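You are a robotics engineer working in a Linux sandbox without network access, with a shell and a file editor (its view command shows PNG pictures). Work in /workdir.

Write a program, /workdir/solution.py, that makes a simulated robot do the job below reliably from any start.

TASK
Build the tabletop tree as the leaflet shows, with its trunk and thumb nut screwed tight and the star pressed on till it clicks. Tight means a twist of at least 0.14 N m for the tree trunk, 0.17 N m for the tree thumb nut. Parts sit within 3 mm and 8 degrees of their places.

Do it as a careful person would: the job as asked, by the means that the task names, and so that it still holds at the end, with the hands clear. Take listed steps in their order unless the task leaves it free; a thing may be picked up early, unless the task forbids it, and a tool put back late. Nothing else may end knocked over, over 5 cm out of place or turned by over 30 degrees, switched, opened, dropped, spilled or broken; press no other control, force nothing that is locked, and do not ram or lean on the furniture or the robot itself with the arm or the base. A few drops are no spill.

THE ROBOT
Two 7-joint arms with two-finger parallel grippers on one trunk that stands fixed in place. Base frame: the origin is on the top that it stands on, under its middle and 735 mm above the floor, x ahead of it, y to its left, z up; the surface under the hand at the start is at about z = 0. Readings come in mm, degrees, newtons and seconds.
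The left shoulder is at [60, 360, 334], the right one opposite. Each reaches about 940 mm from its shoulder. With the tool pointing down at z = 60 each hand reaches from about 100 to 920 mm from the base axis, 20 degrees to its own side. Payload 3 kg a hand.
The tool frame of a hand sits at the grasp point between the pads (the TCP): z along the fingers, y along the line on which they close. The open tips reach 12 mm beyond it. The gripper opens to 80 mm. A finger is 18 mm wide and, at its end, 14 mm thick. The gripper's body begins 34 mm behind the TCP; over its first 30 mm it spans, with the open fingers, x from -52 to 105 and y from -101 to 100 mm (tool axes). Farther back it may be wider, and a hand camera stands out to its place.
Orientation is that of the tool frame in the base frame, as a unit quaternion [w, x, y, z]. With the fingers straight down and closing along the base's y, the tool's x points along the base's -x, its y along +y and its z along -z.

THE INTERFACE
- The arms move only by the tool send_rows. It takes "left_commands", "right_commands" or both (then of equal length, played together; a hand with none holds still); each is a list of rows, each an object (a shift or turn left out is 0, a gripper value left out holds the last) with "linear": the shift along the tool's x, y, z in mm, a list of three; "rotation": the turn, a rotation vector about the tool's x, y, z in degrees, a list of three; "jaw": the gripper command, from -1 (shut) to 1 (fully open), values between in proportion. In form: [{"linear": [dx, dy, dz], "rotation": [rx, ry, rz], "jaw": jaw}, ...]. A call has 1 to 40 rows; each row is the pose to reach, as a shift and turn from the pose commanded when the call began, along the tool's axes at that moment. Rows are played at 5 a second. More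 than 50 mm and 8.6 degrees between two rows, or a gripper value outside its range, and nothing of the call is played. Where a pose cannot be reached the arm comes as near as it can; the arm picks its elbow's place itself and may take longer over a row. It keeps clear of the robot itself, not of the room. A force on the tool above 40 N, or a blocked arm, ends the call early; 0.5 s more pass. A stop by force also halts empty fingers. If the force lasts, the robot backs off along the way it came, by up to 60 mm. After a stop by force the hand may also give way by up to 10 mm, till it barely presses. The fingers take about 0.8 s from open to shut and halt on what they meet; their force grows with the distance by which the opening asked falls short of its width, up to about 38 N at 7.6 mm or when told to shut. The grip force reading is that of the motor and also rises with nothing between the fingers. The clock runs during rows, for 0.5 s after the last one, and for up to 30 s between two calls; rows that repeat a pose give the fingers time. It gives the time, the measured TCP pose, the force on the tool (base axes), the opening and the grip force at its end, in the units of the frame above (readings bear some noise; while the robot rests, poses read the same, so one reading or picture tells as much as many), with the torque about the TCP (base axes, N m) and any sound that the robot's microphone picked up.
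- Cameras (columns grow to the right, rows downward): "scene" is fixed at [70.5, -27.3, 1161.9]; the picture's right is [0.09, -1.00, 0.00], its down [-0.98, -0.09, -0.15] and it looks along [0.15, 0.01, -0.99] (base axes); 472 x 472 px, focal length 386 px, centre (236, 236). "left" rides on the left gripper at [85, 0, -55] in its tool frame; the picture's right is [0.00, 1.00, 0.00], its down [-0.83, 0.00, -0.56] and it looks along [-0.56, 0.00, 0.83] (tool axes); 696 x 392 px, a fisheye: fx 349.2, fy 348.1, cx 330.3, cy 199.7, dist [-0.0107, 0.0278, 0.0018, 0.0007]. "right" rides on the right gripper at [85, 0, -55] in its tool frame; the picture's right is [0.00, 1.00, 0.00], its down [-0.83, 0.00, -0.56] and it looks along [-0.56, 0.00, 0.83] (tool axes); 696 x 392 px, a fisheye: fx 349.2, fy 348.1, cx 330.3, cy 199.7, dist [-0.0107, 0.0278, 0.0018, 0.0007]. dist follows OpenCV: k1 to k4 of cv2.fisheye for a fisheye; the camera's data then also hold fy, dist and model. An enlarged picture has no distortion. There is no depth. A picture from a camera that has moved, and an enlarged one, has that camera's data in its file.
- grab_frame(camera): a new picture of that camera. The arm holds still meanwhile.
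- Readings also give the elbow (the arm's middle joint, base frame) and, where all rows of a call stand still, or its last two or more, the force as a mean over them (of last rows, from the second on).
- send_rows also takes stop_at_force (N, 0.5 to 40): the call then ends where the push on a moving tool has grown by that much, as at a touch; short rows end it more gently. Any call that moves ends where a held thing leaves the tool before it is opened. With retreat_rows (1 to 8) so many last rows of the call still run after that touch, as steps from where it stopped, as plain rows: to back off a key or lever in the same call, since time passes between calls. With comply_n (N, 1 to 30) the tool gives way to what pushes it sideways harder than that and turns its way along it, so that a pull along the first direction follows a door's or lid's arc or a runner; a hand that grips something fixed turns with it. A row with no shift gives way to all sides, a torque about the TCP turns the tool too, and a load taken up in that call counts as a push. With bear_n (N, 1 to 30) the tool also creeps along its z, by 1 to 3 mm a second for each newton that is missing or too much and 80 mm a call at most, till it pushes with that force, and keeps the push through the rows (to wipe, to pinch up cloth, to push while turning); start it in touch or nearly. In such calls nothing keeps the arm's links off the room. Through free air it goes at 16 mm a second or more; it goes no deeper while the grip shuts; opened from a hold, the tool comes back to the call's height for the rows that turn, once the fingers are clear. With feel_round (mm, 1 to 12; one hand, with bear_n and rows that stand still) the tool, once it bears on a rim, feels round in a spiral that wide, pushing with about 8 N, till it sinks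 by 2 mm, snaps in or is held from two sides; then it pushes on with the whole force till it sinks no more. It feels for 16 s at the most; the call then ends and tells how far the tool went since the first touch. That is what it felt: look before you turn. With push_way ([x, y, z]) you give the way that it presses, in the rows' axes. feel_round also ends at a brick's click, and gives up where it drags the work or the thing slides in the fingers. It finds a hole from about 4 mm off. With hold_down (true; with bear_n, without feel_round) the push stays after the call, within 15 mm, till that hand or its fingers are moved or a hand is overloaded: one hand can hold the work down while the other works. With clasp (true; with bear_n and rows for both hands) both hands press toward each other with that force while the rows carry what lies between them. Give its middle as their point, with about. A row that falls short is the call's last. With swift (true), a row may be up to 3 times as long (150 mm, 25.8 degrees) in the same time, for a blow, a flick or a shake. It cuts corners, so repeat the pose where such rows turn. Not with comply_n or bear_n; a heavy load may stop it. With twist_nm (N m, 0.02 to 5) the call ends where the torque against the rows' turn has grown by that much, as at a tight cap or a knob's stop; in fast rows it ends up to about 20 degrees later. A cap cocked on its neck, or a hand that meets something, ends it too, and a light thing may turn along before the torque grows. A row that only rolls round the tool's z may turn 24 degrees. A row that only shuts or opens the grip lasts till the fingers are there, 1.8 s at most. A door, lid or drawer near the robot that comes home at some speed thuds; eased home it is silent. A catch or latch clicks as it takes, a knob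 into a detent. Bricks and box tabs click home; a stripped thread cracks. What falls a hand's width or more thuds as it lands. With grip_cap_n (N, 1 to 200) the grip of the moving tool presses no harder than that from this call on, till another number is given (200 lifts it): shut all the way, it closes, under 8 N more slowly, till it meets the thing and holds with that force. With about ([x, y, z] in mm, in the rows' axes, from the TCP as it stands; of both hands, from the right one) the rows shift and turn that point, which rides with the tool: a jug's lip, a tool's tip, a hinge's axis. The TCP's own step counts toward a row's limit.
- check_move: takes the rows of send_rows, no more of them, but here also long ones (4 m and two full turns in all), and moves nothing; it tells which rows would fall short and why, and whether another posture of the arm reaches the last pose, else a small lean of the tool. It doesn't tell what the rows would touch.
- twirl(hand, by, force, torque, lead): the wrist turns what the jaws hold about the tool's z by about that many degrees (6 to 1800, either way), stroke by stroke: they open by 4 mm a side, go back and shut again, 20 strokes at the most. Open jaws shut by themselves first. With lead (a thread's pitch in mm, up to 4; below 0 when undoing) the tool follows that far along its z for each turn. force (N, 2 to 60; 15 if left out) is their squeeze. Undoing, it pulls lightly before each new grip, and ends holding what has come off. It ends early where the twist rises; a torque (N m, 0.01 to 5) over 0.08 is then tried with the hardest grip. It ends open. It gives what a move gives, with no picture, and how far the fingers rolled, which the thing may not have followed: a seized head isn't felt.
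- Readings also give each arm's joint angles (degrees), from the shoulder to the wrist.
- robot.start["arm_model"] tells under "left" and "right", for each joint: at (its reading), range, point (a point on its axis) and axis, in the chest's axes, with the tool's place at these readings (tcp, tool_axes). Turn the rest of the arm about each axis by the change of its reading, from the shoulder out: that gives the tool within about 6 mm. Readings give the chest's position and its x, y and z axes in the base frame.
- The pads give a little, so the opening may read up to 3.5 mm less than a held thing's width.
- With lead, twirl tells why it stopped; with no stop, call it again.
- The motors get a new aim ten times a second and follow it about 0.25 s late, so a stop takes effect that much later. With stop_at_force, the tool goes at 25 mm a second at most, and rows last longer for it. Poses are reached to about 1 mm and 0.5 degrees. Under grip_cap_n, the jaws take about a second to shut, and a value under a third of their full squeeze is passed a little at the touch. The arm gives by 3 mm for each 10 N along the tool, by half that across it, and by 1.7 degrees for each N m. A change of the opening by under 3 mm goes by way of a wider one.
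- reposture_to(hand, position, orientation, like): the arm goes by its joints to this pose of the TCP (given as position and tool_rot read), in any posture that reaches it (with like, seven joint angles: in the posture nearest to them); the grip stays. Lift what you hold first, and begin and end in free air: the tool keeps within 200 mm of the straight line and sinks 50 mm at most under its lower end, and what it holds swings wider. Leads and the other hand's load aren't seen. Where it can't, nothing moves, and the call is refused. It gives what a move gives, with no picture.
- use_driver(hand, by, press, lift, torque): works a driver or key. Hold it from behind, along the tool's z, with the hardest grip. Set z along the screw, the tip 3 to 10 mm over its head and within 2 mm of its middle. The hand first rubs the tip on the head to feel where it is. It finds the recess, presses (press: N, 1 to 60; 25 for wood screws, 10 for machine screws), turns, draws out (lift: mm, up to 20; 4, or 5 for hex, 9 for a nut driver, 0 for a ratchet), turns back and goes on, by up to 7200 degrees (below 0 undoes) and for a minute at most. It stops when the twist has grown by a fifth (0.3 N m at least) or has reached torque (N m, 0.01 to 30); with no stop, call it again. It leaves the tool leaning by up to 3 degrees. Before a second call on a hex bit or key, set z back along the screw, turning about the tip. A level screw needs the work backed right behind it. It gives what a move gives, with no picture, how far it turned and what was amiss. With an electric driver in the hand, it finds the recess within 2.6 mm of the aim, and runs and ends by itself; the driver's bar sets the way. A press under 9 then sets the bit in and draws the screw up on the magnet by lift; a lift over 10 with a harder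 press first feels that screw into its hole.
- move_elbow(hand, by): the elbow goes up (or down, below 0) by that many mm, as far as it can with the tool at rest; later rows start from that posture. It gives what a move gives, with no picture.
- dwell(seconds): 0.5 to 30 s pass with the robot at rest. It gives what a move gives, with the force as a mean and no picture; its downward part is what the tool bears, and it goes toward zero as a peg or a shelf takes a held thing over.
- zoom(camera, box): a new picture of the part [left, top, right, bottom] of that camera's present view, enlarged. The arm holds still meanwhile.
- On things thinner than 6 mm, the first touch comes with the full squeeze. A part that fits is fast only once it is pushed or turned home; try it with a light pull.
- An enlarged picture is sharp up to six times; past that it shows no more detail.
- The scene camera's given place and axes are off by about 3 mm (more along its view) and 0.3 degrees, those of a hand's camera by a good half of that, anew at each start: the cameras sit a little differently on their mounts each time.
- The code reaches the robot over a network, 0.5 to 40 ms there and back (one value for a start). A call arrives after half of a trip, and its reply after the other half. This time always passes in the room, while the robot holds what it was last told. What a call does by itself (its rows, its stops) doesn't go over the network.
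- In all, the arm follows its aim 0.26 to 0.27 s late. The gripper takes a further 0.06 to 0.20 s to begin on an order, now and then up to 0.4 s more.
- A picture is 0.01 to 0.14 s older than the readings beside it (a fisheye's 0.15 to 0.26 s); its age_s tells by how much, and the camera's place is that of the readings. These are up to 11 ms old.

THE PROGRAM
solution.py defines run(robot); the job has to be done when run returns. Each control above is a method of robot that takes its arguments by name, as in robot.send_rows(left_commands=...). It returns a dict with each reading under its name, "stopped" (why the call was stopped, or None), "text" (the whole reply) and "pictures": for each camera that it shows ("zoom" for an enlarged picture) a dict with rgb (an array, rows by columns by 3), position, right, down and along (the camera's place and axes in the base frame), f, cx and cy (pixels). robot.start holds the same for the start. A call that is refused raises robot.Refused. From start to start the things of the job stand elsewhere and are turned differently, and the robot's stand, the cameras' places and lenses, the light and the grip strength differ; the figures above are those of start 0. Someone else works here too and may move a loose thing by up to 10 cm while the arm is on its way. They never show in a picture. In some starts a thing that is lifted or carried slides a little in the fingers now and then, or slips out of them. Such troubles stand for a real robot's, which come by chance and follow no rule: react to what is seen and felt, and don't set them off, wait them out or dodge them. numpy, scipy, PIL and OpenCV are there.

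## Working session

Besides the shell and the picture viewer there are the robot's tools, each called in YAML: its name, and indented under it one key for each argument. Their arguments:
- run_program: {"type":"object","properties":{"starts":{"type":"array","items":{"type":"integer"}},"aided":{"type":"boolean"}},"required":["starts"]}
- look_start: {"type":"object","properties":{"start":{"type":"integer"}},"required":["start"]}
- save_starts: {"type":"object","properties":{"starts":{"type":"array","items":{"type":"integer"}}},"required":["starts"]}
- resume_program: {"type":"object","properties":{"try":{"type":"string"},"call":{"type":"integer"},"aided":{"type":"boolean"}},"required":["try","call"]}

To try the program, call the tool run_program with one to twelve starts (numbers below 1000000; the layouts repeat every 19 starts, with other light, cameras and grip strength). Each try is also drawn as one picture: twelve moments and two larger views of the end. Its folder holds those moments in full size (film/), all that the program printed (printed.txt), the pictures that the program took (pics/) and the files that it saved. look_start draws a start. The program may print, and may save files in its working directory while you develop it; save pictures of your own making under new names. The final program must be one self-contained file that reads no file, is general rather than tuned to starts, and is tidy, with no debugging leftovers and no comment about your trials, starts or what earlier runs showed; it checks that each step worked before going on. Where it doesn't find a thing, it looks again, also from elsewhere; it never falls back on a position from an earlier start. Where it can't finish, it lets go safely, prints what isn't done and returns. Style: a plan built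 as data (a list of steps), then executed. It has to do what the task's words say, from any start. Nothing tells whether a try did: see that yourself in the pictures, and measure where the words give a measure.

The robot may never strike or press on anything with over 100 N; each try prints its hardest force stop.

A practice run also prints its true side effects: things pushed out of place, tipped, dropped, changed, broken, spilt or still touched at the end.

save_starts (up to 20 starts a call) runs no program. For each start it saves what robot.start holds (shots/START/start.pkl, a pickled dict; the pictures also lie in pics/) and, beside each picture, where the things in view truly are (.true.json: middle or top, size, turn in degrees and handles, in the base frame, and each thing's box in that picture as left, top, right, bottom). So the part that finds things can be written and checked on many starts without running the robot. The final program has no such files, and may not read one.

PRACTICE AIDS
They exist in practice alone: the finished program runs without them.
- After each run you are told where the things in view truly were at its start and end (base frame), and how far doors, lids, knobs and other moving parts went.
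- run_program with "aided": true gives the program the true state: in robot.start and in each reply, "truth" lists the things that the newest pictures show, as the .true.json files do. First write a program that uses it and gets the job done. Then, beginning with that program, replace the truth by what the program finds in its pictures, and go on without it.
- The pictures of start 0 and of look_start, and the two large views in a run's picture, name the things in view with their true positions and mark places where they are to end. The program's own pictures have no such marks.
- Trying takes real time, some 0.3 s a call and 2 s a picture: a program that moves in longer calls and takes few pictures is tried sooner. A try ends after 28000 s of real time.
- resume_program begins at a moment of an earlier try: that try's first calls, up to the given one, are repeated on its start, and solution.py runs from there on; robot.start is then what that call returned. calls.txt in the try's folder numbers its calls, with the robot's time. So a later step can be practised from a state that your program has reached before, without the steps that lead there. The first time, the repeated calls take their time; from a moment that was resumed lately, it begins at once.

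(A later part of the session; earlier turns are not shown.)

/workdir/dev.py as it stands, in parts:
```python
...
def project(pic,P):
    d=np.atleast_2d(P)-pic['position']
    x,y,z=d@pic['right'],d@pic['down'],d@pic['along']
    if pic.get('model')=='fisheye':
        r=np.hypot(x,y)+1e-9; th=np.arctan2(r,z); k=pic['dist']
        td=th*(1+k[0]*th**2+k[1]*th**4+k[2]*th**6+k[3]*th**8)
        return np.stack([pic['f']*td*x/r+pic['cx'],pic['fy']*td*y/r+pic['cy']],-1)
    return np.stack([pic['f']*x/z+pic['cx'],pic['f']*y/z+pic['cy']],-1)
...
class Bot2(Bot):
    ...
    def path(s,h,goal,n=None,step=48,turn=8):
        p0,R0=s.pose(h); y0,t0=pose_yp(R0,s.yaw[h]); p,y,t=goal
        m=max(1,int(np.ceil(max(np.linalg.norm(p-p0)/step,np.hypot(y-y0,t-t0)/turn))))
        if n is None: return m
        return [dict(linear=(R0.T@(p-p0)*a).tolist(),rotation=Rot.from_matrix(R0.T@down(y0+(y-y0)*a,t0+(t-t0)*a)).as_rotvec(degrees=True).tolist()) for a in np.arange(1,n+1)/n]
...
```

run_program:
  starts: [0,1,2,8,15,17]
  aided: true

```text
start 0: the program ran to its end; ended at 31 s after 29 calls; force stops 0; side effects: none; picture: runs/014_start0/film.png
truly, at the start (base frame, mm): tree collar middle [557.0, 133.0, 19.0], turned -65.0 degrees; longest dark bough middle [372.0, 149.0, 22.0], turned 86.0 degrees; longest pale bough middle [428.0, -481.0, 22.0], turned -122.0 degrees; wooden bead middle [128.0, 81.0, 7.0], turned -86.0 degrees; long dark bough middle [290.0, 105.0, 22.0], turned -90.0 degrees; long pale bough middle [290.0, -425.0, 22.0], turned -90.0 degrees; wooden bead middle [228.0, 166.0, 16.0], turned -114.0 degrees; short dark bough middle [248.0, -77.0, 22.0], turned 85.0 degrees; short pale bough middle [396.0, -320.0, 22.0],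 turned -54.0 degrees; wooden bead middle [189.0, -135.0, 16.0], turned 143.0 degrees; shortest dark bough middle [434.0, 9.0, 22.0], turned -179.0 degrees; shortest pale bough middle [216.0, -429.0, 22.0], turned 77.0 degrees; tree trunk middle [490.0, -290.0, 108.0], turned -90.0 degrees; tree thumb nut middle [188.0, 79.0, 14.0], turned 27.0 degrees; tree star middle [220.0, -340.0, 45.0], turned -90.0 degrees; leaflet middle [634.0, -160.0, 142.0], turned -90.0 degrees
truly, at the end (base frame, mm): tree collar middle [557.0, 133.0, 19.0], turned -65.0 degrees; longest dark bough middle [372.0, 149.0, 22.0], turned 86.0 degrees; longest pale bough middle [428.0, -481.0, 22.0], turned -122.0 degrees; wooden bead middle [128.0, 81.0, 7.0], turned -86.0 degrees; long dark bough middle [290.0, 105.0, 22.0], turned -90.0 degrees; long pale bough middle [290.0, -425.0, 22.0], turned -90.0 degrees; wooden bead middle [228.0, 166.0, 16.0], turned -114.0 degrees; short dark bough middle [248.0, -77.0, 22.0], turned 85.0 degrees; short pale bough middle [396.0, -320.0, 22.0], turned -54.0 degrees; wooden bead middle [189.0, -135.0, 16.0], turned 143.0 degrees; shortest dark bough middle [434.0, 9.0, 22.0], turned -179.0 degrees; shortest pale bough middle [216.0, -429.0, 22.0], turned 77.0 degrees; tree trunk middle [490.0, -290.0, 108.0], turned -90.0 degrees; tree thumb nut middle [188.0, 79.0, 14.0], turned 27.0 degrees; tree star middle [220.0, -340.0, 45.0], turned -90.0 degrees; thin jute mesh roll middle [588.0, 420.0, 31.0], turned 0.0 degrees
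real 61.95332360267639 00:09:45

start 1: the program ran to its end; ended at 30 s after 29 calls; force stops 0; side effects: none; picture: runs/014_start1/film.png
truly, at the start (base frame, mm): tree collar middle [249.0, -42.0, 19.0], turned -109.0 degrees; longest dark bough middle [403.0, 159.0, 22.0], turned 147.0 degrees; longest pale bough middle [415.0, -254.0, 22.0], turned 98.0 degrees; wooden bead middle [178.0, -133.0, 16.0], turned 49.0 degrees; long dark bough middle [218.0, 240.0, 22.0], turned -142.0 degrees; long pale bough middle [248.0, -407.0, 22.0], turned -93.0 degrees; wooden bead middle [78.0, -228.0, 7.0], turned -130.0 degrees; short dark bough middle [362.0, 47.0, 22.0], turned -7.0 degrees; short pale bough middle [131.0, -183.0, 19.0], turned 176.0 degrees; wooden bead middle [297.0, -296.0, 16.0], turned 40.0 degrees; shortest dark bough middle [495.0, -74.0, 22.0], turned 66.0 degrees; shortest pale bough middle [354.0, -246.0, 22.0], turned 73.0 degrees; tree trunk middle [490.0, -190.0, 108.0], turned -90.0 degrees; tree thumb nut middle [143.0, 64.0, 5.0], turned -135.0 degrees; tree star middle [220.0, -240.0, 45.0], turned -90.0 degrees; leaflet middle [634.0, -60.0, 142.0], turned -90.0 degrees
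truly, at the end (base frame, mm): tree collar middle [249.0, -42.0, 19.0], turned -109.0 degrees; longest dark bough middle [403.0, 159.0, 22.0], turned 147.0 degrees; longest pale bough middle [415.0, -254.0, 22.0], turned 98.0 degrees; wooden bead middle [178.0, -133.0, 16.0], turned 49.0 degrees; long dark bough middle [218.0, 240.0, 22.0], turned -142.0 degrees; long pale bough middle [248.0, -407.0, 22.0], turned -93.0 degrees; wooden bead middle [78.0, -228.0, 7.0], turned -130.0 degrees; short dark bough middle [362.0, 47.0, 22.0], turned -7.0 degrees; short pale bough middle [131.0, -183.0, 19.0], turned 176.0 degrees; wooden bead middle [297.0, -296.0, 16.0], turned 40.0 degrees; shortest dark bough middle [495.0, -74.0, 22.0], turned 66.0 degrees; shortest pale bough middle [354.0, -246.0, 22.0], turned 73.0 degrees; tree trunk middle [490.0, -190.0, 108.0], turned -90.0 degrees; tree thumb nut middle [143.0, 64.0, 5.0], turned -135.0 degrees; tree star middle [220.0, -240.0, 45.0], turned -90.0 degrees; thin jute mesh roll middle [588.0, 520.0, 31.0], turned 0.0 degrees
real 62.19569516181946 00:09:46

start 2: the program ran to its end; ended at 30 s after 29 calls; force stops 0; side effects: none; picture: runs/014_start2/film.png
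truly, at the start (base frame, mm): tree collar middle [540.0, 170.0, 19.0], turned -90.0 degrees; longest dark bough middle [400.0, 305.0, 22.0], turned -90.0 degrees; longest pale bough middle [473.0, -290.0, 22.0], turned -81.0 degrees; wooden bead middle [237.0, -33.0, 16.0], turned 39.0 degrees; long dark bough middle [610.0, 335.0, 22.0], turned -142.0 degrees; long pale bough middle [293.0, -261.0, 22.0], turned -167.0 degrees; wooden bead middle [130.0, 106.0, 7.0], turned -79.0 degrees; short dark bough middle [482.0, 404.0, 22.0], turned 100.0 degrees; short pale bough middle [400.0, -225.0, 22.0], turned -90.0 degrees; wooden bead middle [240.0, 147.0, 16.0], turned -95.0 degrees; shortest dark bough middle [292.0, 392.0, 22.0], turned 20.0 degrees; shortest pale bough middle [584.0, -296.0, 22.0], turned 8.0 degrees; tree trunk middle [540.0, -90.0, 108.0], turned -90.0 degrees; tree thumb nut middle [285.0, 195.0, 14.0], turned 150.0 degrees; tree star middle [270.0, -140.0, 45.0], turned -90.0 degrees; leaflet middle [684.0, 40.0, 142.0], turned -90.0 degrees
truly, at the end (base frame, mm): tree collar middle [540.0, 170.0, 19.0], turned -90.0 degrees; longest dark bough middle [400.0, 305.0, 22.0], turned -90.0 degrees; longest pale bough middle [473.0, -290.0, 22.0], turned -81.0 degrees; wooden bead middle [237.0, -33.0, 16.0], turned 39.0 degrees; long dark bough middle [610.0, 335.0, 22.0], turned -142.0 degrees; long pale bough middle [293.0, -261.0, 22.0], turned -167.0 degrees; wooden bead middle [130.0, 106.0, 7.0], turned -79.0 degrees; short dark bough middle [482.0, 404.0, 22.0], turned 100.0 degrees; short pale bough middle [400.0, -225.0, 22.0], turned -90.0 degrees; wooden bead middle [240.0, 147.0, 16.0], turned -95.0 degrees; shortest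 dark bough middle [292.0, 392.0, 22.0], turned 20.0 degrees; shortest pale bough middle [584.0, -296.0, 22.0], turned 8.0 degrees; tree trunk middle [540.0, -90.0, 108.0], turned -90.0 degrees; tree thumb nut middle [285.0, 195.0, 14.0], turned 150.0 degrees; tree star middle [270.0, -140.0, 45.0], turned -90.0 degrees
real 66.21911191940308 00:09:28

start 8: the program ran to its end; ended at 29 s after 29 calls; force stops 0; side effects: none; picture: runs/014_start8/film.png
truly, at the start (base frame, mm): tree collar middle [519.0, 127.0, 19.0], turned 178.0 degrees; longest dark bough middle [421.0, 354.0, 22.0], turned -141.0 degrees; longest pale bough middle [519.0, -362.0, 22.0], turned -160.0 degrees; wooden bead middle [214.0, -1.0, 16.0], turned -168.0 degrees; long dark bough middle [360.0, 181.0, 22.0], turned 97.0 degrees; long pale bough middle [357.0, -216.0, 22.0], turned -89.0 degrees; wooden bead middle [223.0, 73.0, 16.0], turned 40.0 degrees; short dark bough middle [590.0, 278.0, 22.0], turned 22.0 degrees; short pale bough middle [199.0, -148.0, 20.0], turned -126.0 degrees; wooden bead middle [295.0, 114.0, 16.0], turned -176.0 degrees; shortest dark bough middle [266.0, 302.0, 22.0], turned -44.0 degrees; shortest pale bough middle [233.0, -248.0, 22.0], turned 169.0 degrees; tree trunk middle [540.0, -140.0, 108.0], turned -90.0 degrees; tree thumb nut middle [528.0, -263.0, 14.0], turned 131.0 degrees; tree star middle [270.0, -190.0, 45.0], turned -90.0 degrees; leaflet middle [684.0, -10.0, 142.0], turned -90.0 degrees
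truly, at the end (base frame, mm): tree collar middle [519.0, 127.0, 19.0], turned 178.0 degrees; longest dark bough middle [421.0, 354.0, 22.0], turned -141.0 degrees; longest pale bough middle [519.0, -362.0, 22.0], turned -160.0 degrees; wooden bead middle [214.0, -1.0, 16.0], turned -168.0 degrees; long dark bough middle [360.0, 181.0, 22.0], turned 97.0 degrees; long pale bough middle [357.0, -216.0, 22.0], turned -89.0 degrees; wooden bead middle [223.0, 73.0, 16.0], turned 40.0 degrees; short dark bough middle [590.0, 278.0, 22.0], turned 22.0 degrees; short pale bough middle [199.0, -148.0, 20.0], turned -126.0 degrees; wooden bead middle [295.0, 114.0, 16.0], turned -176.0 degrees; shortest dark bough middle [266.0, 302.0, 22.0], turned -44.0 degrees; shortest pale bough middle [233.0, -248.0, 22.0], turned 169.0 degrees; tree trunk middle [540.0, -140.0, 108.0], turned -90.0 degrees; tree thumb nut middle [528.0, -263.0, 14.0], turned 131.0 degrees; tree star middle [270.0, -190.0, 45.0], turned -90.0 degrees
real 63.36244535446167 00:09:25

start 15: the program ran to its end; ended at 28 s after 29 calls; force stops 0; side effects: none; picture: runs/014_start15/film.png
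truly, at the start (base frame, mm): tree collar middle [448.0, 119.0, 19.0], turned 5.0 degrees; longest dark bough middle [507.0, 213.0, 22.0], turned 84.0 degrees; longest pale bough middle [496.0, -325.0, 22.0], turned -113.0 degrees; wooden bead middle [340.0, 189.0, 16.0], turned 13.0 degrees; long dark bough middle [154.0, 113.0, 13.0], turned 87.0 degrees; long pale bough middle [221.0, -93.0, 22.0], turned 177.0 degrees; wooden bead middle [222.0, 39.0, 16.0], turned -14.0 degrees; short dark bough middle [593.0, 212.0, 22.0], turned 144.0 degrees; short pale bough middle [271.0, -352.0, 22.0], turned 121.0 degrees; wooden bead middle [526.0, -85.0, 16.0], turned -157.0 degrees; shortest dark bough middle [332.0, 294.0, 22.0], turned -73.0 degrees; shortest pale bough middle [363.0, -212.0, 22.0], turned -18.0 degrees; tree trunk middle [540.0, -190.0, 108.0], turned -90.0 degrees; tree thumb nut middle [285.0, -22.0, 14.0], turned 44.0 degrees; tree star middle [270.0, -240.0, 45.0], turned -90.0 degrees; leaflet middle [684.0, -60.0, 142.0], turned -90.0 degrees
truly, at the end (base frame, mm): tree collar middle [448.0, 119.0, 19.0], turned 5.0 degrees; longest dark bough middle [507.0, 213.0, 22.0], turned 84.0 degrees; longest pale bough middle [496.0, -325.0, 22.0], turned -113.0 degrees; wooden bead middle [340.0, 189.0, 16.0], turned 13.0 degrees; long dark bough middle [154.0, 113.0, 13.0], turned 87.0 degrees; long pale bough middle [221.0, -93.0, 22.0], turned 177.0 degrees; wooden bead middle [222.0, 39.0, 16.0], turned -14.0 degrees; short dark bough middle [593.0, 212.0, 22.0], turned 144.0 degrees; short pale bough middle [271.0, -352.0, 22.0], turned 121.0 degrees; wooden bead middle [526.0, -85.0, 16.0], turned -157.0 degrees; shortest dark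 bough middle [332.0, 294.0, 22.0], turned -73.0 degrees; shortest pale bough middle [363.0, -212.0, 22.0], turned -18.0 degrees; tree trunk middle [540.0, -190.0, 108.0], turned -90.0 degrees; tree thumb nut middle [285.0, -22.0, 14.0], turned 44.0 degrees; tree star middle [270.0, -240.0, 45.0], turned -90.0 degrees
real 65.00446963310242 00:09:27

start 17: the program ran to its end; ended at 31 s after 29 calls; force stops 0; side effects: none; picture: runs/014_start17/film.png
truly, at the start (base frame, mm): tree collar middle [490.0, 20.0, 19.0], turned -90.0 degrees; longest dark bough middle [322.0, 254.0, 22.0], turned -1.0 degrees; longest pale bough middle [410.0, -375.0, 22.0], turned -90.0 degrees; wooden bead middle [162.0, -100.0, 16.0], turned 124.0 degrees; long dark bough middle [566.0, 173.0, 22.0], turned -18.0 degrees; long pale bough middle [345.0, -341.0, 22.0], turned 102.0 degrees; wooden bead middle [413.0, 73.0, 16.0], turned -34.0 degrees; short dark bough middle [318.0, 164.0, 22.0], turned 112.0 degrees; short pale bough middle [230.0, -419.0, 22.0], turned 59.0 degrees; wooden bead middle [210.0, 65.0, 16.0], turned -2.0 degrees; shortest dark bough middle [139.0, 63.0, 10.0], turned -78.0 degrees; shortest pale bough middle [491.0, -393.0, 22.0], turned 76.0 degrees; tree trunk middle [490.0, -240.0, 108.0], turned -90.0 degrees; tree thumb nut middle [295.0, -266.0, 14.0], turned -95.0 degrees; tree star middle [220.0, -290.0, 45.0], turned -90.0 degrees; leaflet middle [634.0, -110.0, 142.0], turned -90.0 degrees
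truly, at the end (base frame, mm): tree collar middle [490.0, 20.0, 19.0], turned -90.0 degrees; longest dark bough middle [322.0, 254.0, 22.0], turned -1.0 degrees; longest pale bough middle [410.0, -375.0, 22.0], turned -90.0 degrees; wooden bead middle [162.0, -100.0, 16.0], turned 124.0 degrees; long dark bough middle [566.0, 173.0, 22.0], turned -18.0 degrees; long pale bough middle [345.0, -341.0, 22.0], turned 102.0 degrees; wooden bead middle [413.0, 73.0, 16.0], turned -34.0 degrees; short dark bough middle [318.0, 164.0, 22.0], turned 112.0 degrees; short pale bough middle [230.0, -419.0, 22.0], turned 59.0 degrees; wooden bead middle [210.0, 65.0, 16.0], turned -2.0 degrees; shortest dark bough middle [139.0, 63.0, 10.0], turned -78.0 degrees; shortest pale bough middle [491.0, -393.0, 22.0], turned 76.0 degrees; tree trunk middle [490.0, -240.0, 108.0], turned -90.0 degrees; tree thumb nut middle [295.0, -266.0, 14.0], turned -95.0 degrees; tree star middle [220.0, -290.0, 45.0], turned -90.0 degrees; thin jute mesh roll middle [588.0, 470.0, 31.0], turned 0.0 degrees
real 64.25939750671387 00:09:25
```

```bash
cd /workdir; cat runs/014_start0/log.txt | cut -c1-200 | head -12; cat > tmp/mos.py <<'E'
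import sys; sys.path.insert(0,'/workdir')
from dev import *
out=[]
for s in (0,17):
    recs,T,B=pickle.load(open(f'runs/014_start{s}/recs.pkl','rb'))
    xs,ys=np.meshgrid(np.arange(800,-60,-1.),np.arange(700,-700,-1.),indexing='ij')
    P=np.stack([xs,ys,xs*0+16],-1).reshape(-1,3)
    best=np.full(xs.shape,1e9); im=np.zeros(xs.shape+(3,),np.uint8)
    for r in recs:
        if r['tag']!='survey': continue
        pic=r['pic']; uv=project(pic,P).reshape(*xs.shape,2).astype(np.float32)
        d=(P-pic['position']); ang=np.degrees(np.arctan2(d@pic['down'],d@pic['along'])).reshape(xs.shape)
        ok=(uv>=0).all(-1)&(uv<695).all(-1)&(ang<13.5)&(ang>-33)
        c=np.where(ok,np.hypot(d[:,0],d[:,1]).reshape(xs.shape),1e9)
        w=cv2.remap(pic['rgb'],uv[...,0],uv[...,1],cv2.INTER_LINEAR)
        m=c<best; im[m]=w[m]; best[m]=c[m]
    out.append(im)
cv2.imwrite('tmp/m.png',np.vstack(out)[:,:,::-1])
E
python3 tmp/mos.py
```

```text
1 send_rows 1.2 | 
     left [613.1, 219.5, 401.0] yp [0. 0.] el [149.7, 339.0, 645.5] q [9.0, 1.7, 5.4, 106.2, -0.2, 72.1, 14.4] F [-0.2, -0.7, 0.3] gap 80.0
     right [460.1, -291.2, 400.6] yp [0. 0.] el [-13.1, -360.4, 651.9] q [4.8, -27.5, 4.3, 136.1, 2.1, 71.3, 7.9] F [0.1, 0.6, 0.2] gap 80.2
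3 send_rows 3.1 | 
     left [545.4, 229.2, 434.8] yp [ 0. 24.] el [170.3, 337.8, 642.2] q [8.1, 5.2, 4.9, 94.4, 5.1, 103.8, 13.2] F [0.0, 0.2, -0.3] gap 80.0
     right [545.6, -230.2, 433.3] yp [-0. 24.] el [169.6, -340.7, 641.4] q [6.3, 5.2, 6.7, 94.6, 5.0, 103.6, 13.2] F [0.2, -0.2, 0.1] gap 80.2
6 zoom None | 1.80 times; it has an f, cx and cy of its own
10 zoom None | 1.80 times; it has an f, cx and cy of its own
12 zoom None | 1.80 times; it has an f, cx and cy of its own
14 zoom None | 1.80 times; it has an f, cx and cy of its own
17 send_rows 5.8 | 
     left [306.0, 231.1, 433.6] yp [ 0. 24.] el [-59.0, 371.0, 635.0] q [11.2, -36.4, 7.3, 135.4, 11.3, 103.8, 16.7] F [-0.6, 1.0, -0.1] gap 80.0
```

View /workdir/tmp/m.png

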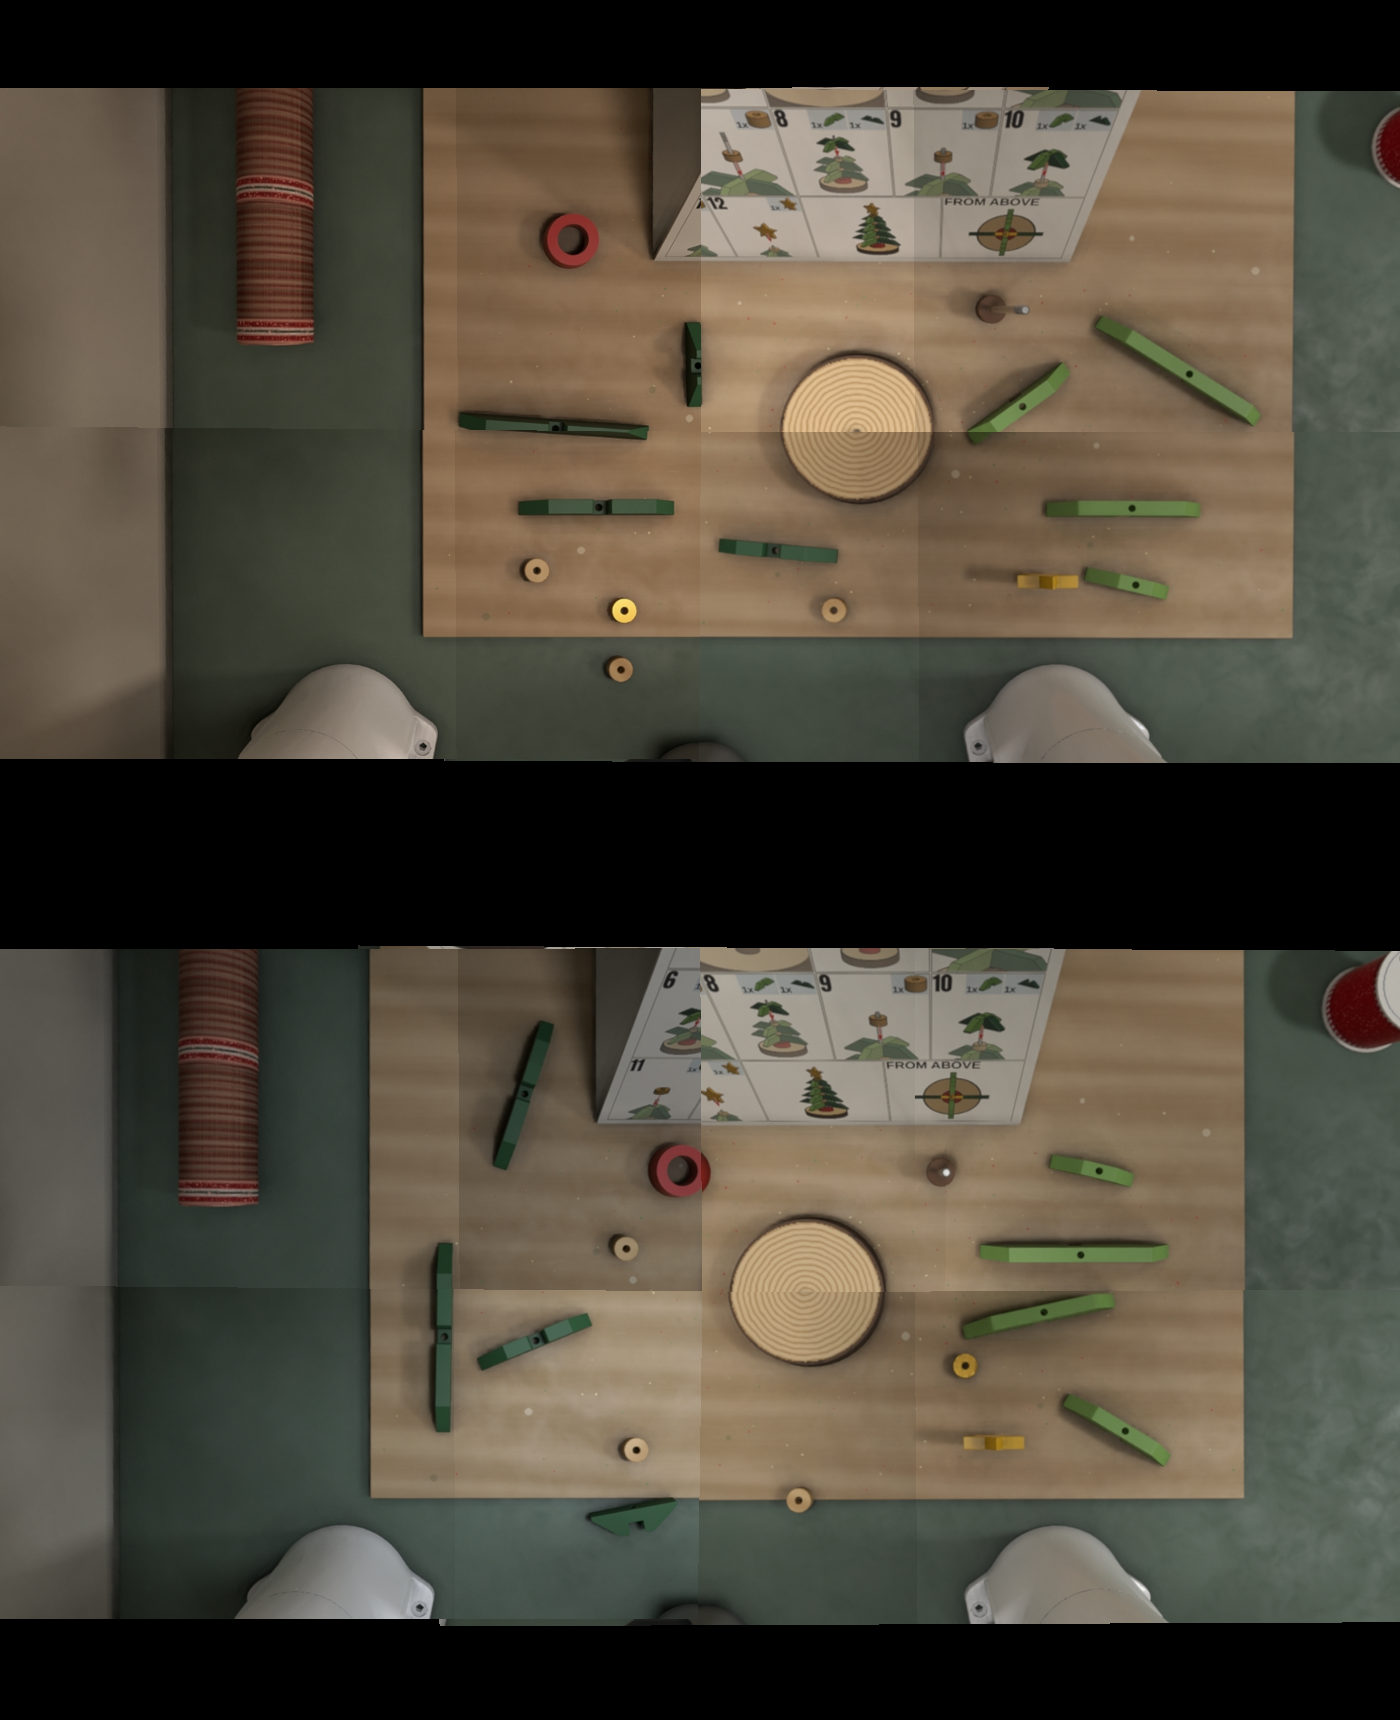

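```bash
cd /workdir
python3 - <<'E'
from dev import *
ims=[]
for s in (0,8):
    recs,T,B=pickle.load(open(f'runs/014_start{s}/recs.pkl','rb'))
    c=[r for r in recs if r['tag']=='cal']
    ims+=[c[1]['pic']['rgb']] if s==0 else [c[7]['pic']['rgb']]
cv2.imwrite('tmp/m.png',np.hstack(ims)[:,:,::-1])
E
```

```text
(no output)
```

View /workdir/tmp/m.png

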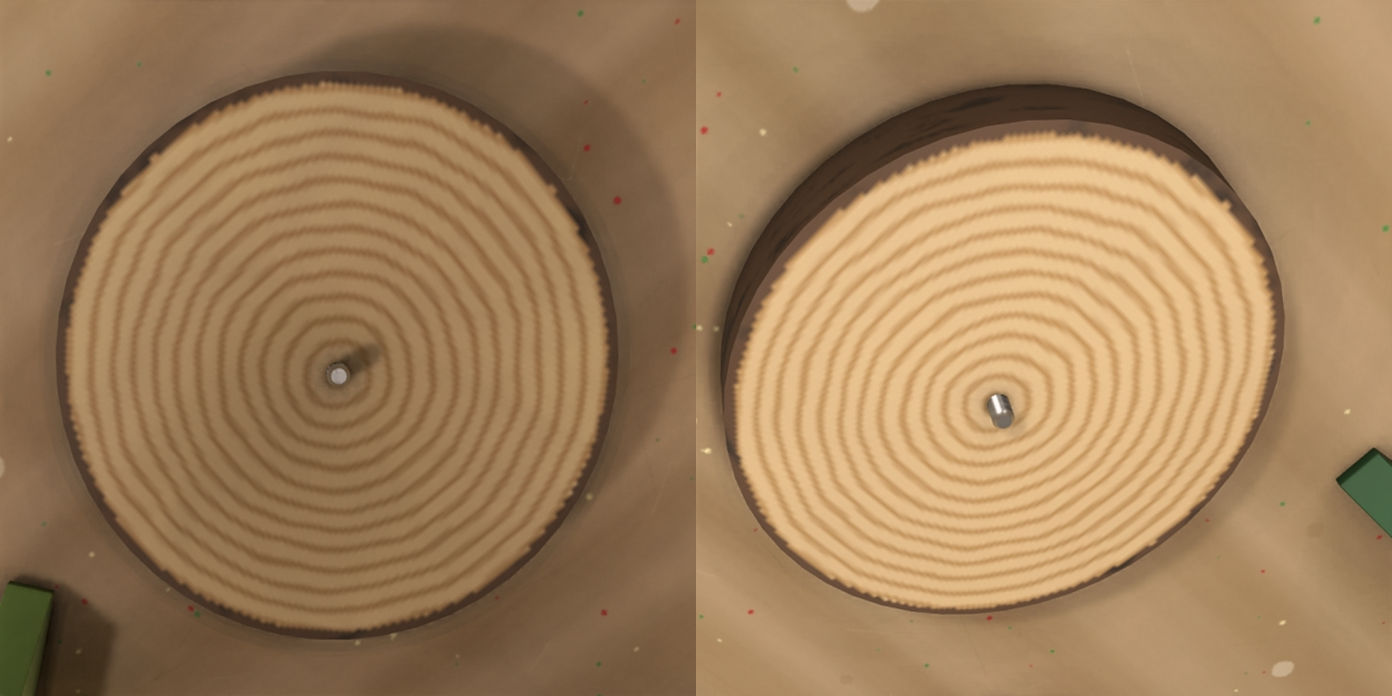

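```bash
cd /workdir && ls && cat dev.py && ls runs
```

```text
__pycache__
dev.py
mont.py
pics
runs
shots
solution.py
start0
tmp
import numpy as np, cv2, pickle, time
from scipy.spatial.transform import Rotation as Rot
def quatR(q): return Rot.from_quat([q[1],q[2],q[3],q[0]]).as_matrix()
def Rquat(R):
    q=Rot.from_matrix(R).as_quat(); return [float(q[3]),float(q[0]),float(q[1]),float(q[2])]
DOWN=np.diag([-1.,1,-1])
def Rz(a): return Rot.from_euler('z',a,degrees=True).as_matrix()
def Ry(a): return Rot.from_euler('y',a,degrees=True).as_matrix()
def Rx(a): return Rot.from_euler('x',a,degrees=True).as_matrix()
def down(yaw,pitch=0): return Rz(yaw)@DOWN@Ry(pitch)
class Bot:
    def __init__(s,robot): s.r=robot; s.last=robot.start; s.n=0
    def pose(s,h): return np.array(s.last[h+'_position'],float),quatR(s.last[h+'_tool_rot'])
    def rows(s,h,p,R=None,step=45,turn=8,jaw=None):
        p0,R0=s.pose(h)
        if R is None: R=R0
        d=R0.T@(np.array(p,float)-p0); rv=Rot.from_matrix(R0.T@R).as_rotvec(degrees=True)
        n=max(1,int(np.ceil(max(np.linalg.norm(d)/step,np.linalg.norm(rv)/turn))))
        rows=[dict(linear=(d*(i+1)/n).tolist(),rotation=(rv*(i+1)/n).tolist()) for i in range(n)]
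        if jaw is not None:
            for r in rows: r['jaw']=jaw
        return rows
    def call(s,name,**k):
        r=getattr(s.r,name)(**k)
        if 'left_position' in r: s.last=r
        return r
    def send(s,h,rows,**k): return s.call('send_rows',**{h+'_commands':rows},**k)
    def go(s,h,p,R=None,step=45,turn=8,jaw=None,**k):
        while True:
            rows=s.rows(h,p,R,step,turn,jaw)
            r=s.send(h,rows[:40],**k)
            if len(rows)<=40 or r['stopped']: return r
    def say(s,tag,h):
        r=s.last
        p,R=s.pose(h)
        print(tag,'t',r['t'],p,'yaw %.1f'%np.degrees(np.arctan2(-R[1,0],-R[0,0])),'F',r[h+'_wrist_force'],'T',r[h+'_ft_torque'],'gap',r[h+'_finger_gap'],r[h+'_finger_force'],'stop',r['stopped'])
    def save(s,name,pic):
        cv2.imwrite(name+'.png',pic['rgb'][:,:,::-1])
def project(pic,P):
    d=np.atleast_2d(P)-pic['position']
    x,y,z=d@pic['right'],d@pic['down'],d@pic['along']
    if pic.get('model')=='fisheye':
        r=np.hypot(x,y)+1e-9; th=np.arctan2(r,z); k=pic['dist']
        td=th*(1+k[0]*th**2+k[1]*th**4+k[2]*th**6+k[3]*th**8)
        return np.stack([pic['f']*td*x/r+pic['cx'],pic['fy']*td*y/r+pic['cy']],-1)
    return np.stack([pic['f']*x/z+pic['cx'],pic['f']*y/z+pic['cy']],-1)
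def zoom_at(b,h,P,half,pic=None):
    if pic is None: pic=b.r.grab_frame(camera=h)['pictures'][h]
    u,v=project(pic,P)[0]; H,W=pic['rgb'].shape[:2]
    u=min(max(u,half),W-half); v=min(max(v,half),H-half)
    return b.r.zoom(camera=h,box=[int(u-half),int(v-half),int(u+half),int(v+half)])['pictures']['zoom']
def look_pose(P,dist,yaw,elev):
    """camera looks at P from dist, heading yaw (0: along +x), elev below horizontal; camera above the fingers when level"""
    R=Rz(yaw)@DOWN@Ry(90-elev+34.3)  # camera up
    R=Rz(yaw+180)@DOWN@Ry(34.3+(90-elev))
    al=R@np.array([-0.5639,0,0.8258])
    cam=np.array(P)-al*dist
    return cam-R@np.array([85,0,-55.]),R
def fine(b,h,p,R,n=4,tol=0.15,verbose=False):
    for i in range(n):
        q,Q=b.pose(h)
        e=np.linalg.norm(q-p); a=np.degrees(Rot.from_matrix(Q.T@R).magnitude())
        if verbose: print('  fine',np.round(q-p,2),round(a,2))
        if e<tol and a<0.15: return
        rows=b.rows(h,p,R); b.send(h,rows+rows[-1:])
def jaw(b,h,mm,n=1,**k):
    return b.send(h,[dict(jaw=mm/40-1)]*n,**k)
def extra(r):
    return ' | '.join(l for l in r['text'].split('\n') if not l.startswith(('left','right','chest','t:')))
def truth(r,name):
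    return [(t['centre'],t['yaw'],t['tilt'],t['foot_top_z'],t['size']) for t in r.get('truth',[]) if name in t['name']]
def tilted(point,yaw,tilt,s=0):
    """pad centre at point (shifted back by s horizontally)"""
    R=down(yaw,-tilt); f=Rz(yaw)@[1,0,0]
    return np.array(point,float)-f*s-R[:,2]*3,R
def mean_ft(b,h,n=4):
    F=[];T=[]
    for i in range(n):
        r=b.call('dwell',seconds=0.5); F.append(r[h+'_wrist_force']); T.append(r[h+'_ft_torque'])
    return np.mean(F,0),np.mean(T,0),np.std(T,0)
CAM=np.array([85.,0,-55])
def pose_yp(R,near=0):
    yaw=np.degrees(np.arctan2(-R[0,1],R[1,1])); yaw=near+(yaw-near+180)%360-180
    M=(Rz(yaw)@DOWN).T@R
    return yaw,np.degrees(np.arctan2(M[0,2],M[0,0]))
class Bot2(Bot):
    def __init__(s,robot):
        super().__init__(robot); s.yaw={h:pose_yp(s.pose(h)[1])[0] for h in ('left','right')}; s.log=open('log.txt','w'); s.t0=time.time(); s.recs=[]
    def call(s,name,**k):
        r=super().call(name,**k)
        hs=[h for h in ('left','right') if h+'_commands' in k or k.get('hand')==h]
        s.log.write('%.0f %s %s | %s\n'%(time.time()-s.t0,name,r.get('t'),extra(r)[:200]))
        for h in hs if 't' in r else []: s.log.write('     %s %s yp %s el %s q %s F %s gap %s\n'%(h,r[h+'_position'],np.round(pose_yp(s.pose(h)[1]),1),r[h+'_elbow'],r[h+'_joint angles'],r[h+'_wrist_force'],r[h+'_finger_gap']))
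        s.log.flush(); return r
    def path(s,h,goal,n=None,step=48,turn=8):
        p0,R0=s.pose(h); y0,t0=pose_yp(R0,s.yaw[h]); p,y,t=goal
        m=max(1,int(np.ceil(max(np.linalg.norm(p-p0)/step,np.hypot(y-y0,t-t0)/turn))))
        if n is None: return m
        return [dict(linear=(R0.T@(p-p0)*a).tolist(),rotation=Rot.from_matrix(R0.T@down(y0+(y-y0)*a,t0+(t-t0)*a)).as_rotvec(degrees=True).tolist()) for a in np.arange(1,n+1)/n]
    def move(s,goals,step=48,**k):
        n=max(s.path(h,g,step=step) for h,g in goals.items())
        r=s.call('send_rows',**{h+'_commands':s.path(h,g,n) for h,g in goals.items()},**k)
        for h,g in goals.items(): s.yaw[h]=g[1]
        return r
    def zoom(s,h,box,tag):
        r=s.call('zoom',camera=h,box=[int(v) for v in box]); pic=r['pictures']['zoom']
        s.recs.append(dict(tag=tag,hand=h,pic=pic,truth=r.get('truth'),read={k:v for k,v in s.last.items() if k not in('pictures','truth','text')}))
        return pic
def cam_at(c,yaw,pitch): return (np.array(c,float)-down(yaw,pitch)@CAM,yaw,pitch)
def fish(b,h):
    p,R=b.pose(h); m=b.r.start['pictures'][h]; R0=quatR(b.r.start[h+'_tool_rot'])
    o=dict(m); o['position']=p+R@CAM
    for k in('right','down','along'): o[k]=R@R0.T@m[k]
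    return o
def zoom_on(b,h,P,rad,tag):
    f=fish(b,h); u,v=project(f,P)[0]; half=max(30,f['f']*rad/np.linalg.norm(P-f['position']))
    return b.zoom(h,[max(0,u-half),max(0,v-half),min(696,u+half),min(392,v+half)],tag)
def aim(P,dist,yaw,pitch,up=10,side=0):
    """camera sees P at dist, up degrees above its axis"""
    a=np.radians(34.3-up); d=down(yaw,pitch)@(Rx(-side)@np.array([-np.sin(a),0,np.cos(a)]))
    return cam_at(P-d*dist,yaw,pitch)
002_start1
003_start0
004_start0
005_start0
006_start0
007_start0
008_start0
009_start0
010_start0
011_start0
012_start0
013_start0
014_start0
014_start1
014_start15
014_start17
014_start2
014_start8
```

```bash
cd /workdir && cat solution.py && cat mont.py && ls shots/0 shots/0/pics && cat shots/0/pics/*scene*.true.json | head -150
```

```text
import sys; sys.path.insert(0,'/workdir')
from dev import *
import json
def run(robot):
    b=Bot2(robot); H=('left','right'); S=dict(left=1,right=-1)
    T=robot.start['truth']
    tr=[t for t in T if 'trunk' in t['name']][0]['centre']; B=np.array([tr[0]-120,tr[1]+130,35.])
    b.move({h:(b.pose(h)[0]*[1,1,0]+[0,0,400],0,0) for h in H})
    for x in (490,250):
        b.move({h:cam_at([x,230*S[h],520],0,24) for h in H})
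        for h in H:
            for box in ([70,0,335,280],[325,0,590,280]): b.zoom(h,box,'survey')
    for h in H:
        o=H[h=='left']; s=S[h]
        b.move({o:(np.array([400,380*S[o],400.]),0,0),h:aim(B,300,0,10)})
        zoom_on(b,h,B,85,'cal')
        for g in (aim(B,290,-60*s,25),aim(B,330,-120*s,5,0,-15),aim(B,400,-40*s,-10,15,15)):
            b.move({h:g}); zoom_on(b,h,B,85,'cal')
        b.move({h:(np.array([400,380*s,400.]),0,0)})
    pickle.dump((b.recs,T,B),open('recs.pkl','wb'))
    print('real',time.time()-b.t0,time.strftime('%X'))
import sys,cv2,numpy as np
out=sys.argv[1]; nc=int(sys.argv[2]); w=int(sys.argv[3]); fs=sys.argv[4:]
ims=[cv2.imread(f) for f in fs]
ims=[cv2.resize(i,(w,int(i.shape[0]*w/i.shape[1])),interpolation=cv2.INTER_AREA if i.shape[1]>w else cv2.INTER_CUBIC) for i in ims]
h=max(i.shape[0] for i in ims)
ims=[np.pad(i,((0,h-i.shape[0]),(0,0),(0,0))) for i in ims]
for i,f in zip(ims,fs): cv2.putText(i,f.split('/')[-1][:-4],(3,14),0,0.5,(255,255,255),1)
while len(ims)%nc: ims.append(ims[0]*0)
cv2.imwrite(out,np.vstack([np.hstack(ims[i:i+nc]) for i in range(0,len(ims),nc)]))
shots/0:
pics
start.pkl

shots/0/pics:
000_left.json
000_left.png
000_left.true.json
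000_right.json
000_right.png
000_right.true.json
000_scene.json
000_scene.png
000_scene.true.json
{"time_s": 0.0, "things": [{"name": "tree collar", "centre": [557.0, 133.0, 19.0], "size": [52.0, 52.0, 20.0], "yaw": -65.0, "tilt": 0, "foot_top_z": [9.0, 29.0], "box": [191, 125, 208, 143]}, {"name": "longest dark bough", "centre": [372.0, 149.0, 22.0], "size": [190.0, 14.0, 26.0], "yaw": 86.0, "tilt": 0, "foot_top_z": [9.0, 35.0], "box": [157, 184, 219, 198]}, {"name": "longest pale bough", "centre": [428.0, -481.0, 22.0], "size": [190.0, 14.0, 26.0], "yaw": -122.0, "tilt": 0, "foot_top_z": [9.0, 35.0]}, {"name": "wooden bead", "centre": [128.0, 81.0, 7.0], "size": [24.0, 23.0, 14.0], "yaw": -86.0, "tilt": 0, "foot_top_z": [0.0, 14.0], "box": [198, 269, 207, 277]}, {"name": "long dark bough", "centre": [290.0, 105.0, 22.0], "size": [155.0, 14.0, 26.0], "yaw": -90.0, "tilt": 0, "foot_top_z": [9.0, 35.0], "box": [174, 213, 225, 223]}, {"name": "long pale bough", "centre": [290.0, -425.0, 22.0], "size": [155.0, 14.0, 26.0], "yaw": -90.0, "tilt": 0, "foot_top_z": [9.0, 35.0], "box": [349, 229, 401, 238]}, {"name": "wooden bead", "centre": [228.0, 166.0, 16.0], "size": [24.0, 23.0, 14.0], "yaw": -114.0, "tilt": 0, "foot_top_z": [9.0, 23.0], "box": [173, 233, 182, 241]}, {"name": "short dark bough", "centre": [248.0, -77.0, 22.0], "size": [120.0, 14.0, 26.0], "yaw": 85.0, "tilt": 0, "foot_top_z": [9.0, 35.0], "box": [239, 232, 278, 243]}, {"name": "short pale bough", "centre": [396.0, -320.0, 22.0], "size": [120.0, 14.0, 26.0], "yaw": -54.0, "tilt": 0, "foot_top_z": [9.0, 35.0], "box": [324, 185, 359, 208]}, {"name": "wooden bead", "centre": [189.0, -135.0, 16.0], "size": [24.0, 23.0, 14.0], "yaw": 143.0, "tilt": 0, "foot_top_z": [9.0, 23.0], "box": [272, 254, 281, 263]}, {"name":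 "shortest dark bough", "centre": [434.0, 9.0, 22.0], "size": [85.0, 14.0, 26.0], "yaw": -179.0, "tilt": 0, "foot_top_z": [9.0, 35.0], "box": [232, 162, 239, 189]}, {"name": "shortest pale bough", "centre": [216.0, -429.0, 22.0], "size": [85.0, 14.0, 26.0], "yaw": 77.0, "tilt": 0, "foot_top_z": [9.0, 35.0], "box": [361, 252, 390, 265]}, {"name": "tree trunk", "centre": [490.0, -290.0, 108.0], "size": [28.0, 28.0, 197.0], "yaw": -90.0, "tilt": 0, "foot_top_z": [9.0, 206.0], "box": [329, 150, 346, 171]}, {"name": "tree thumb nut", "centre": [188.0, 79.0, 14.0], "size": [25.0, 24.0, 10.0], "yaw": 27.0, "tilt": 0, "foot_top_z": [9.0, 19.0], "box": [201, 248, 209, 257]}, {"name": "tree star", "centre": [220.0, -340.0, 45.0], "size": [57.0, 12.0, 56.0], "yaw": -90.0, "tilt": 0, "foot_top_z": [17.0, 73.0], "box": [340, 250, 359, 256]}, {"name": "leaflet", "centre": [634.0, -160.0, 142.0], "size": [420.0, 193.0, 265.0], "yaw": -90.0, "tilt": 0, "foot_top_z": [9.0, 274.0], "box": [225, 45, 394, 152]}]}
```

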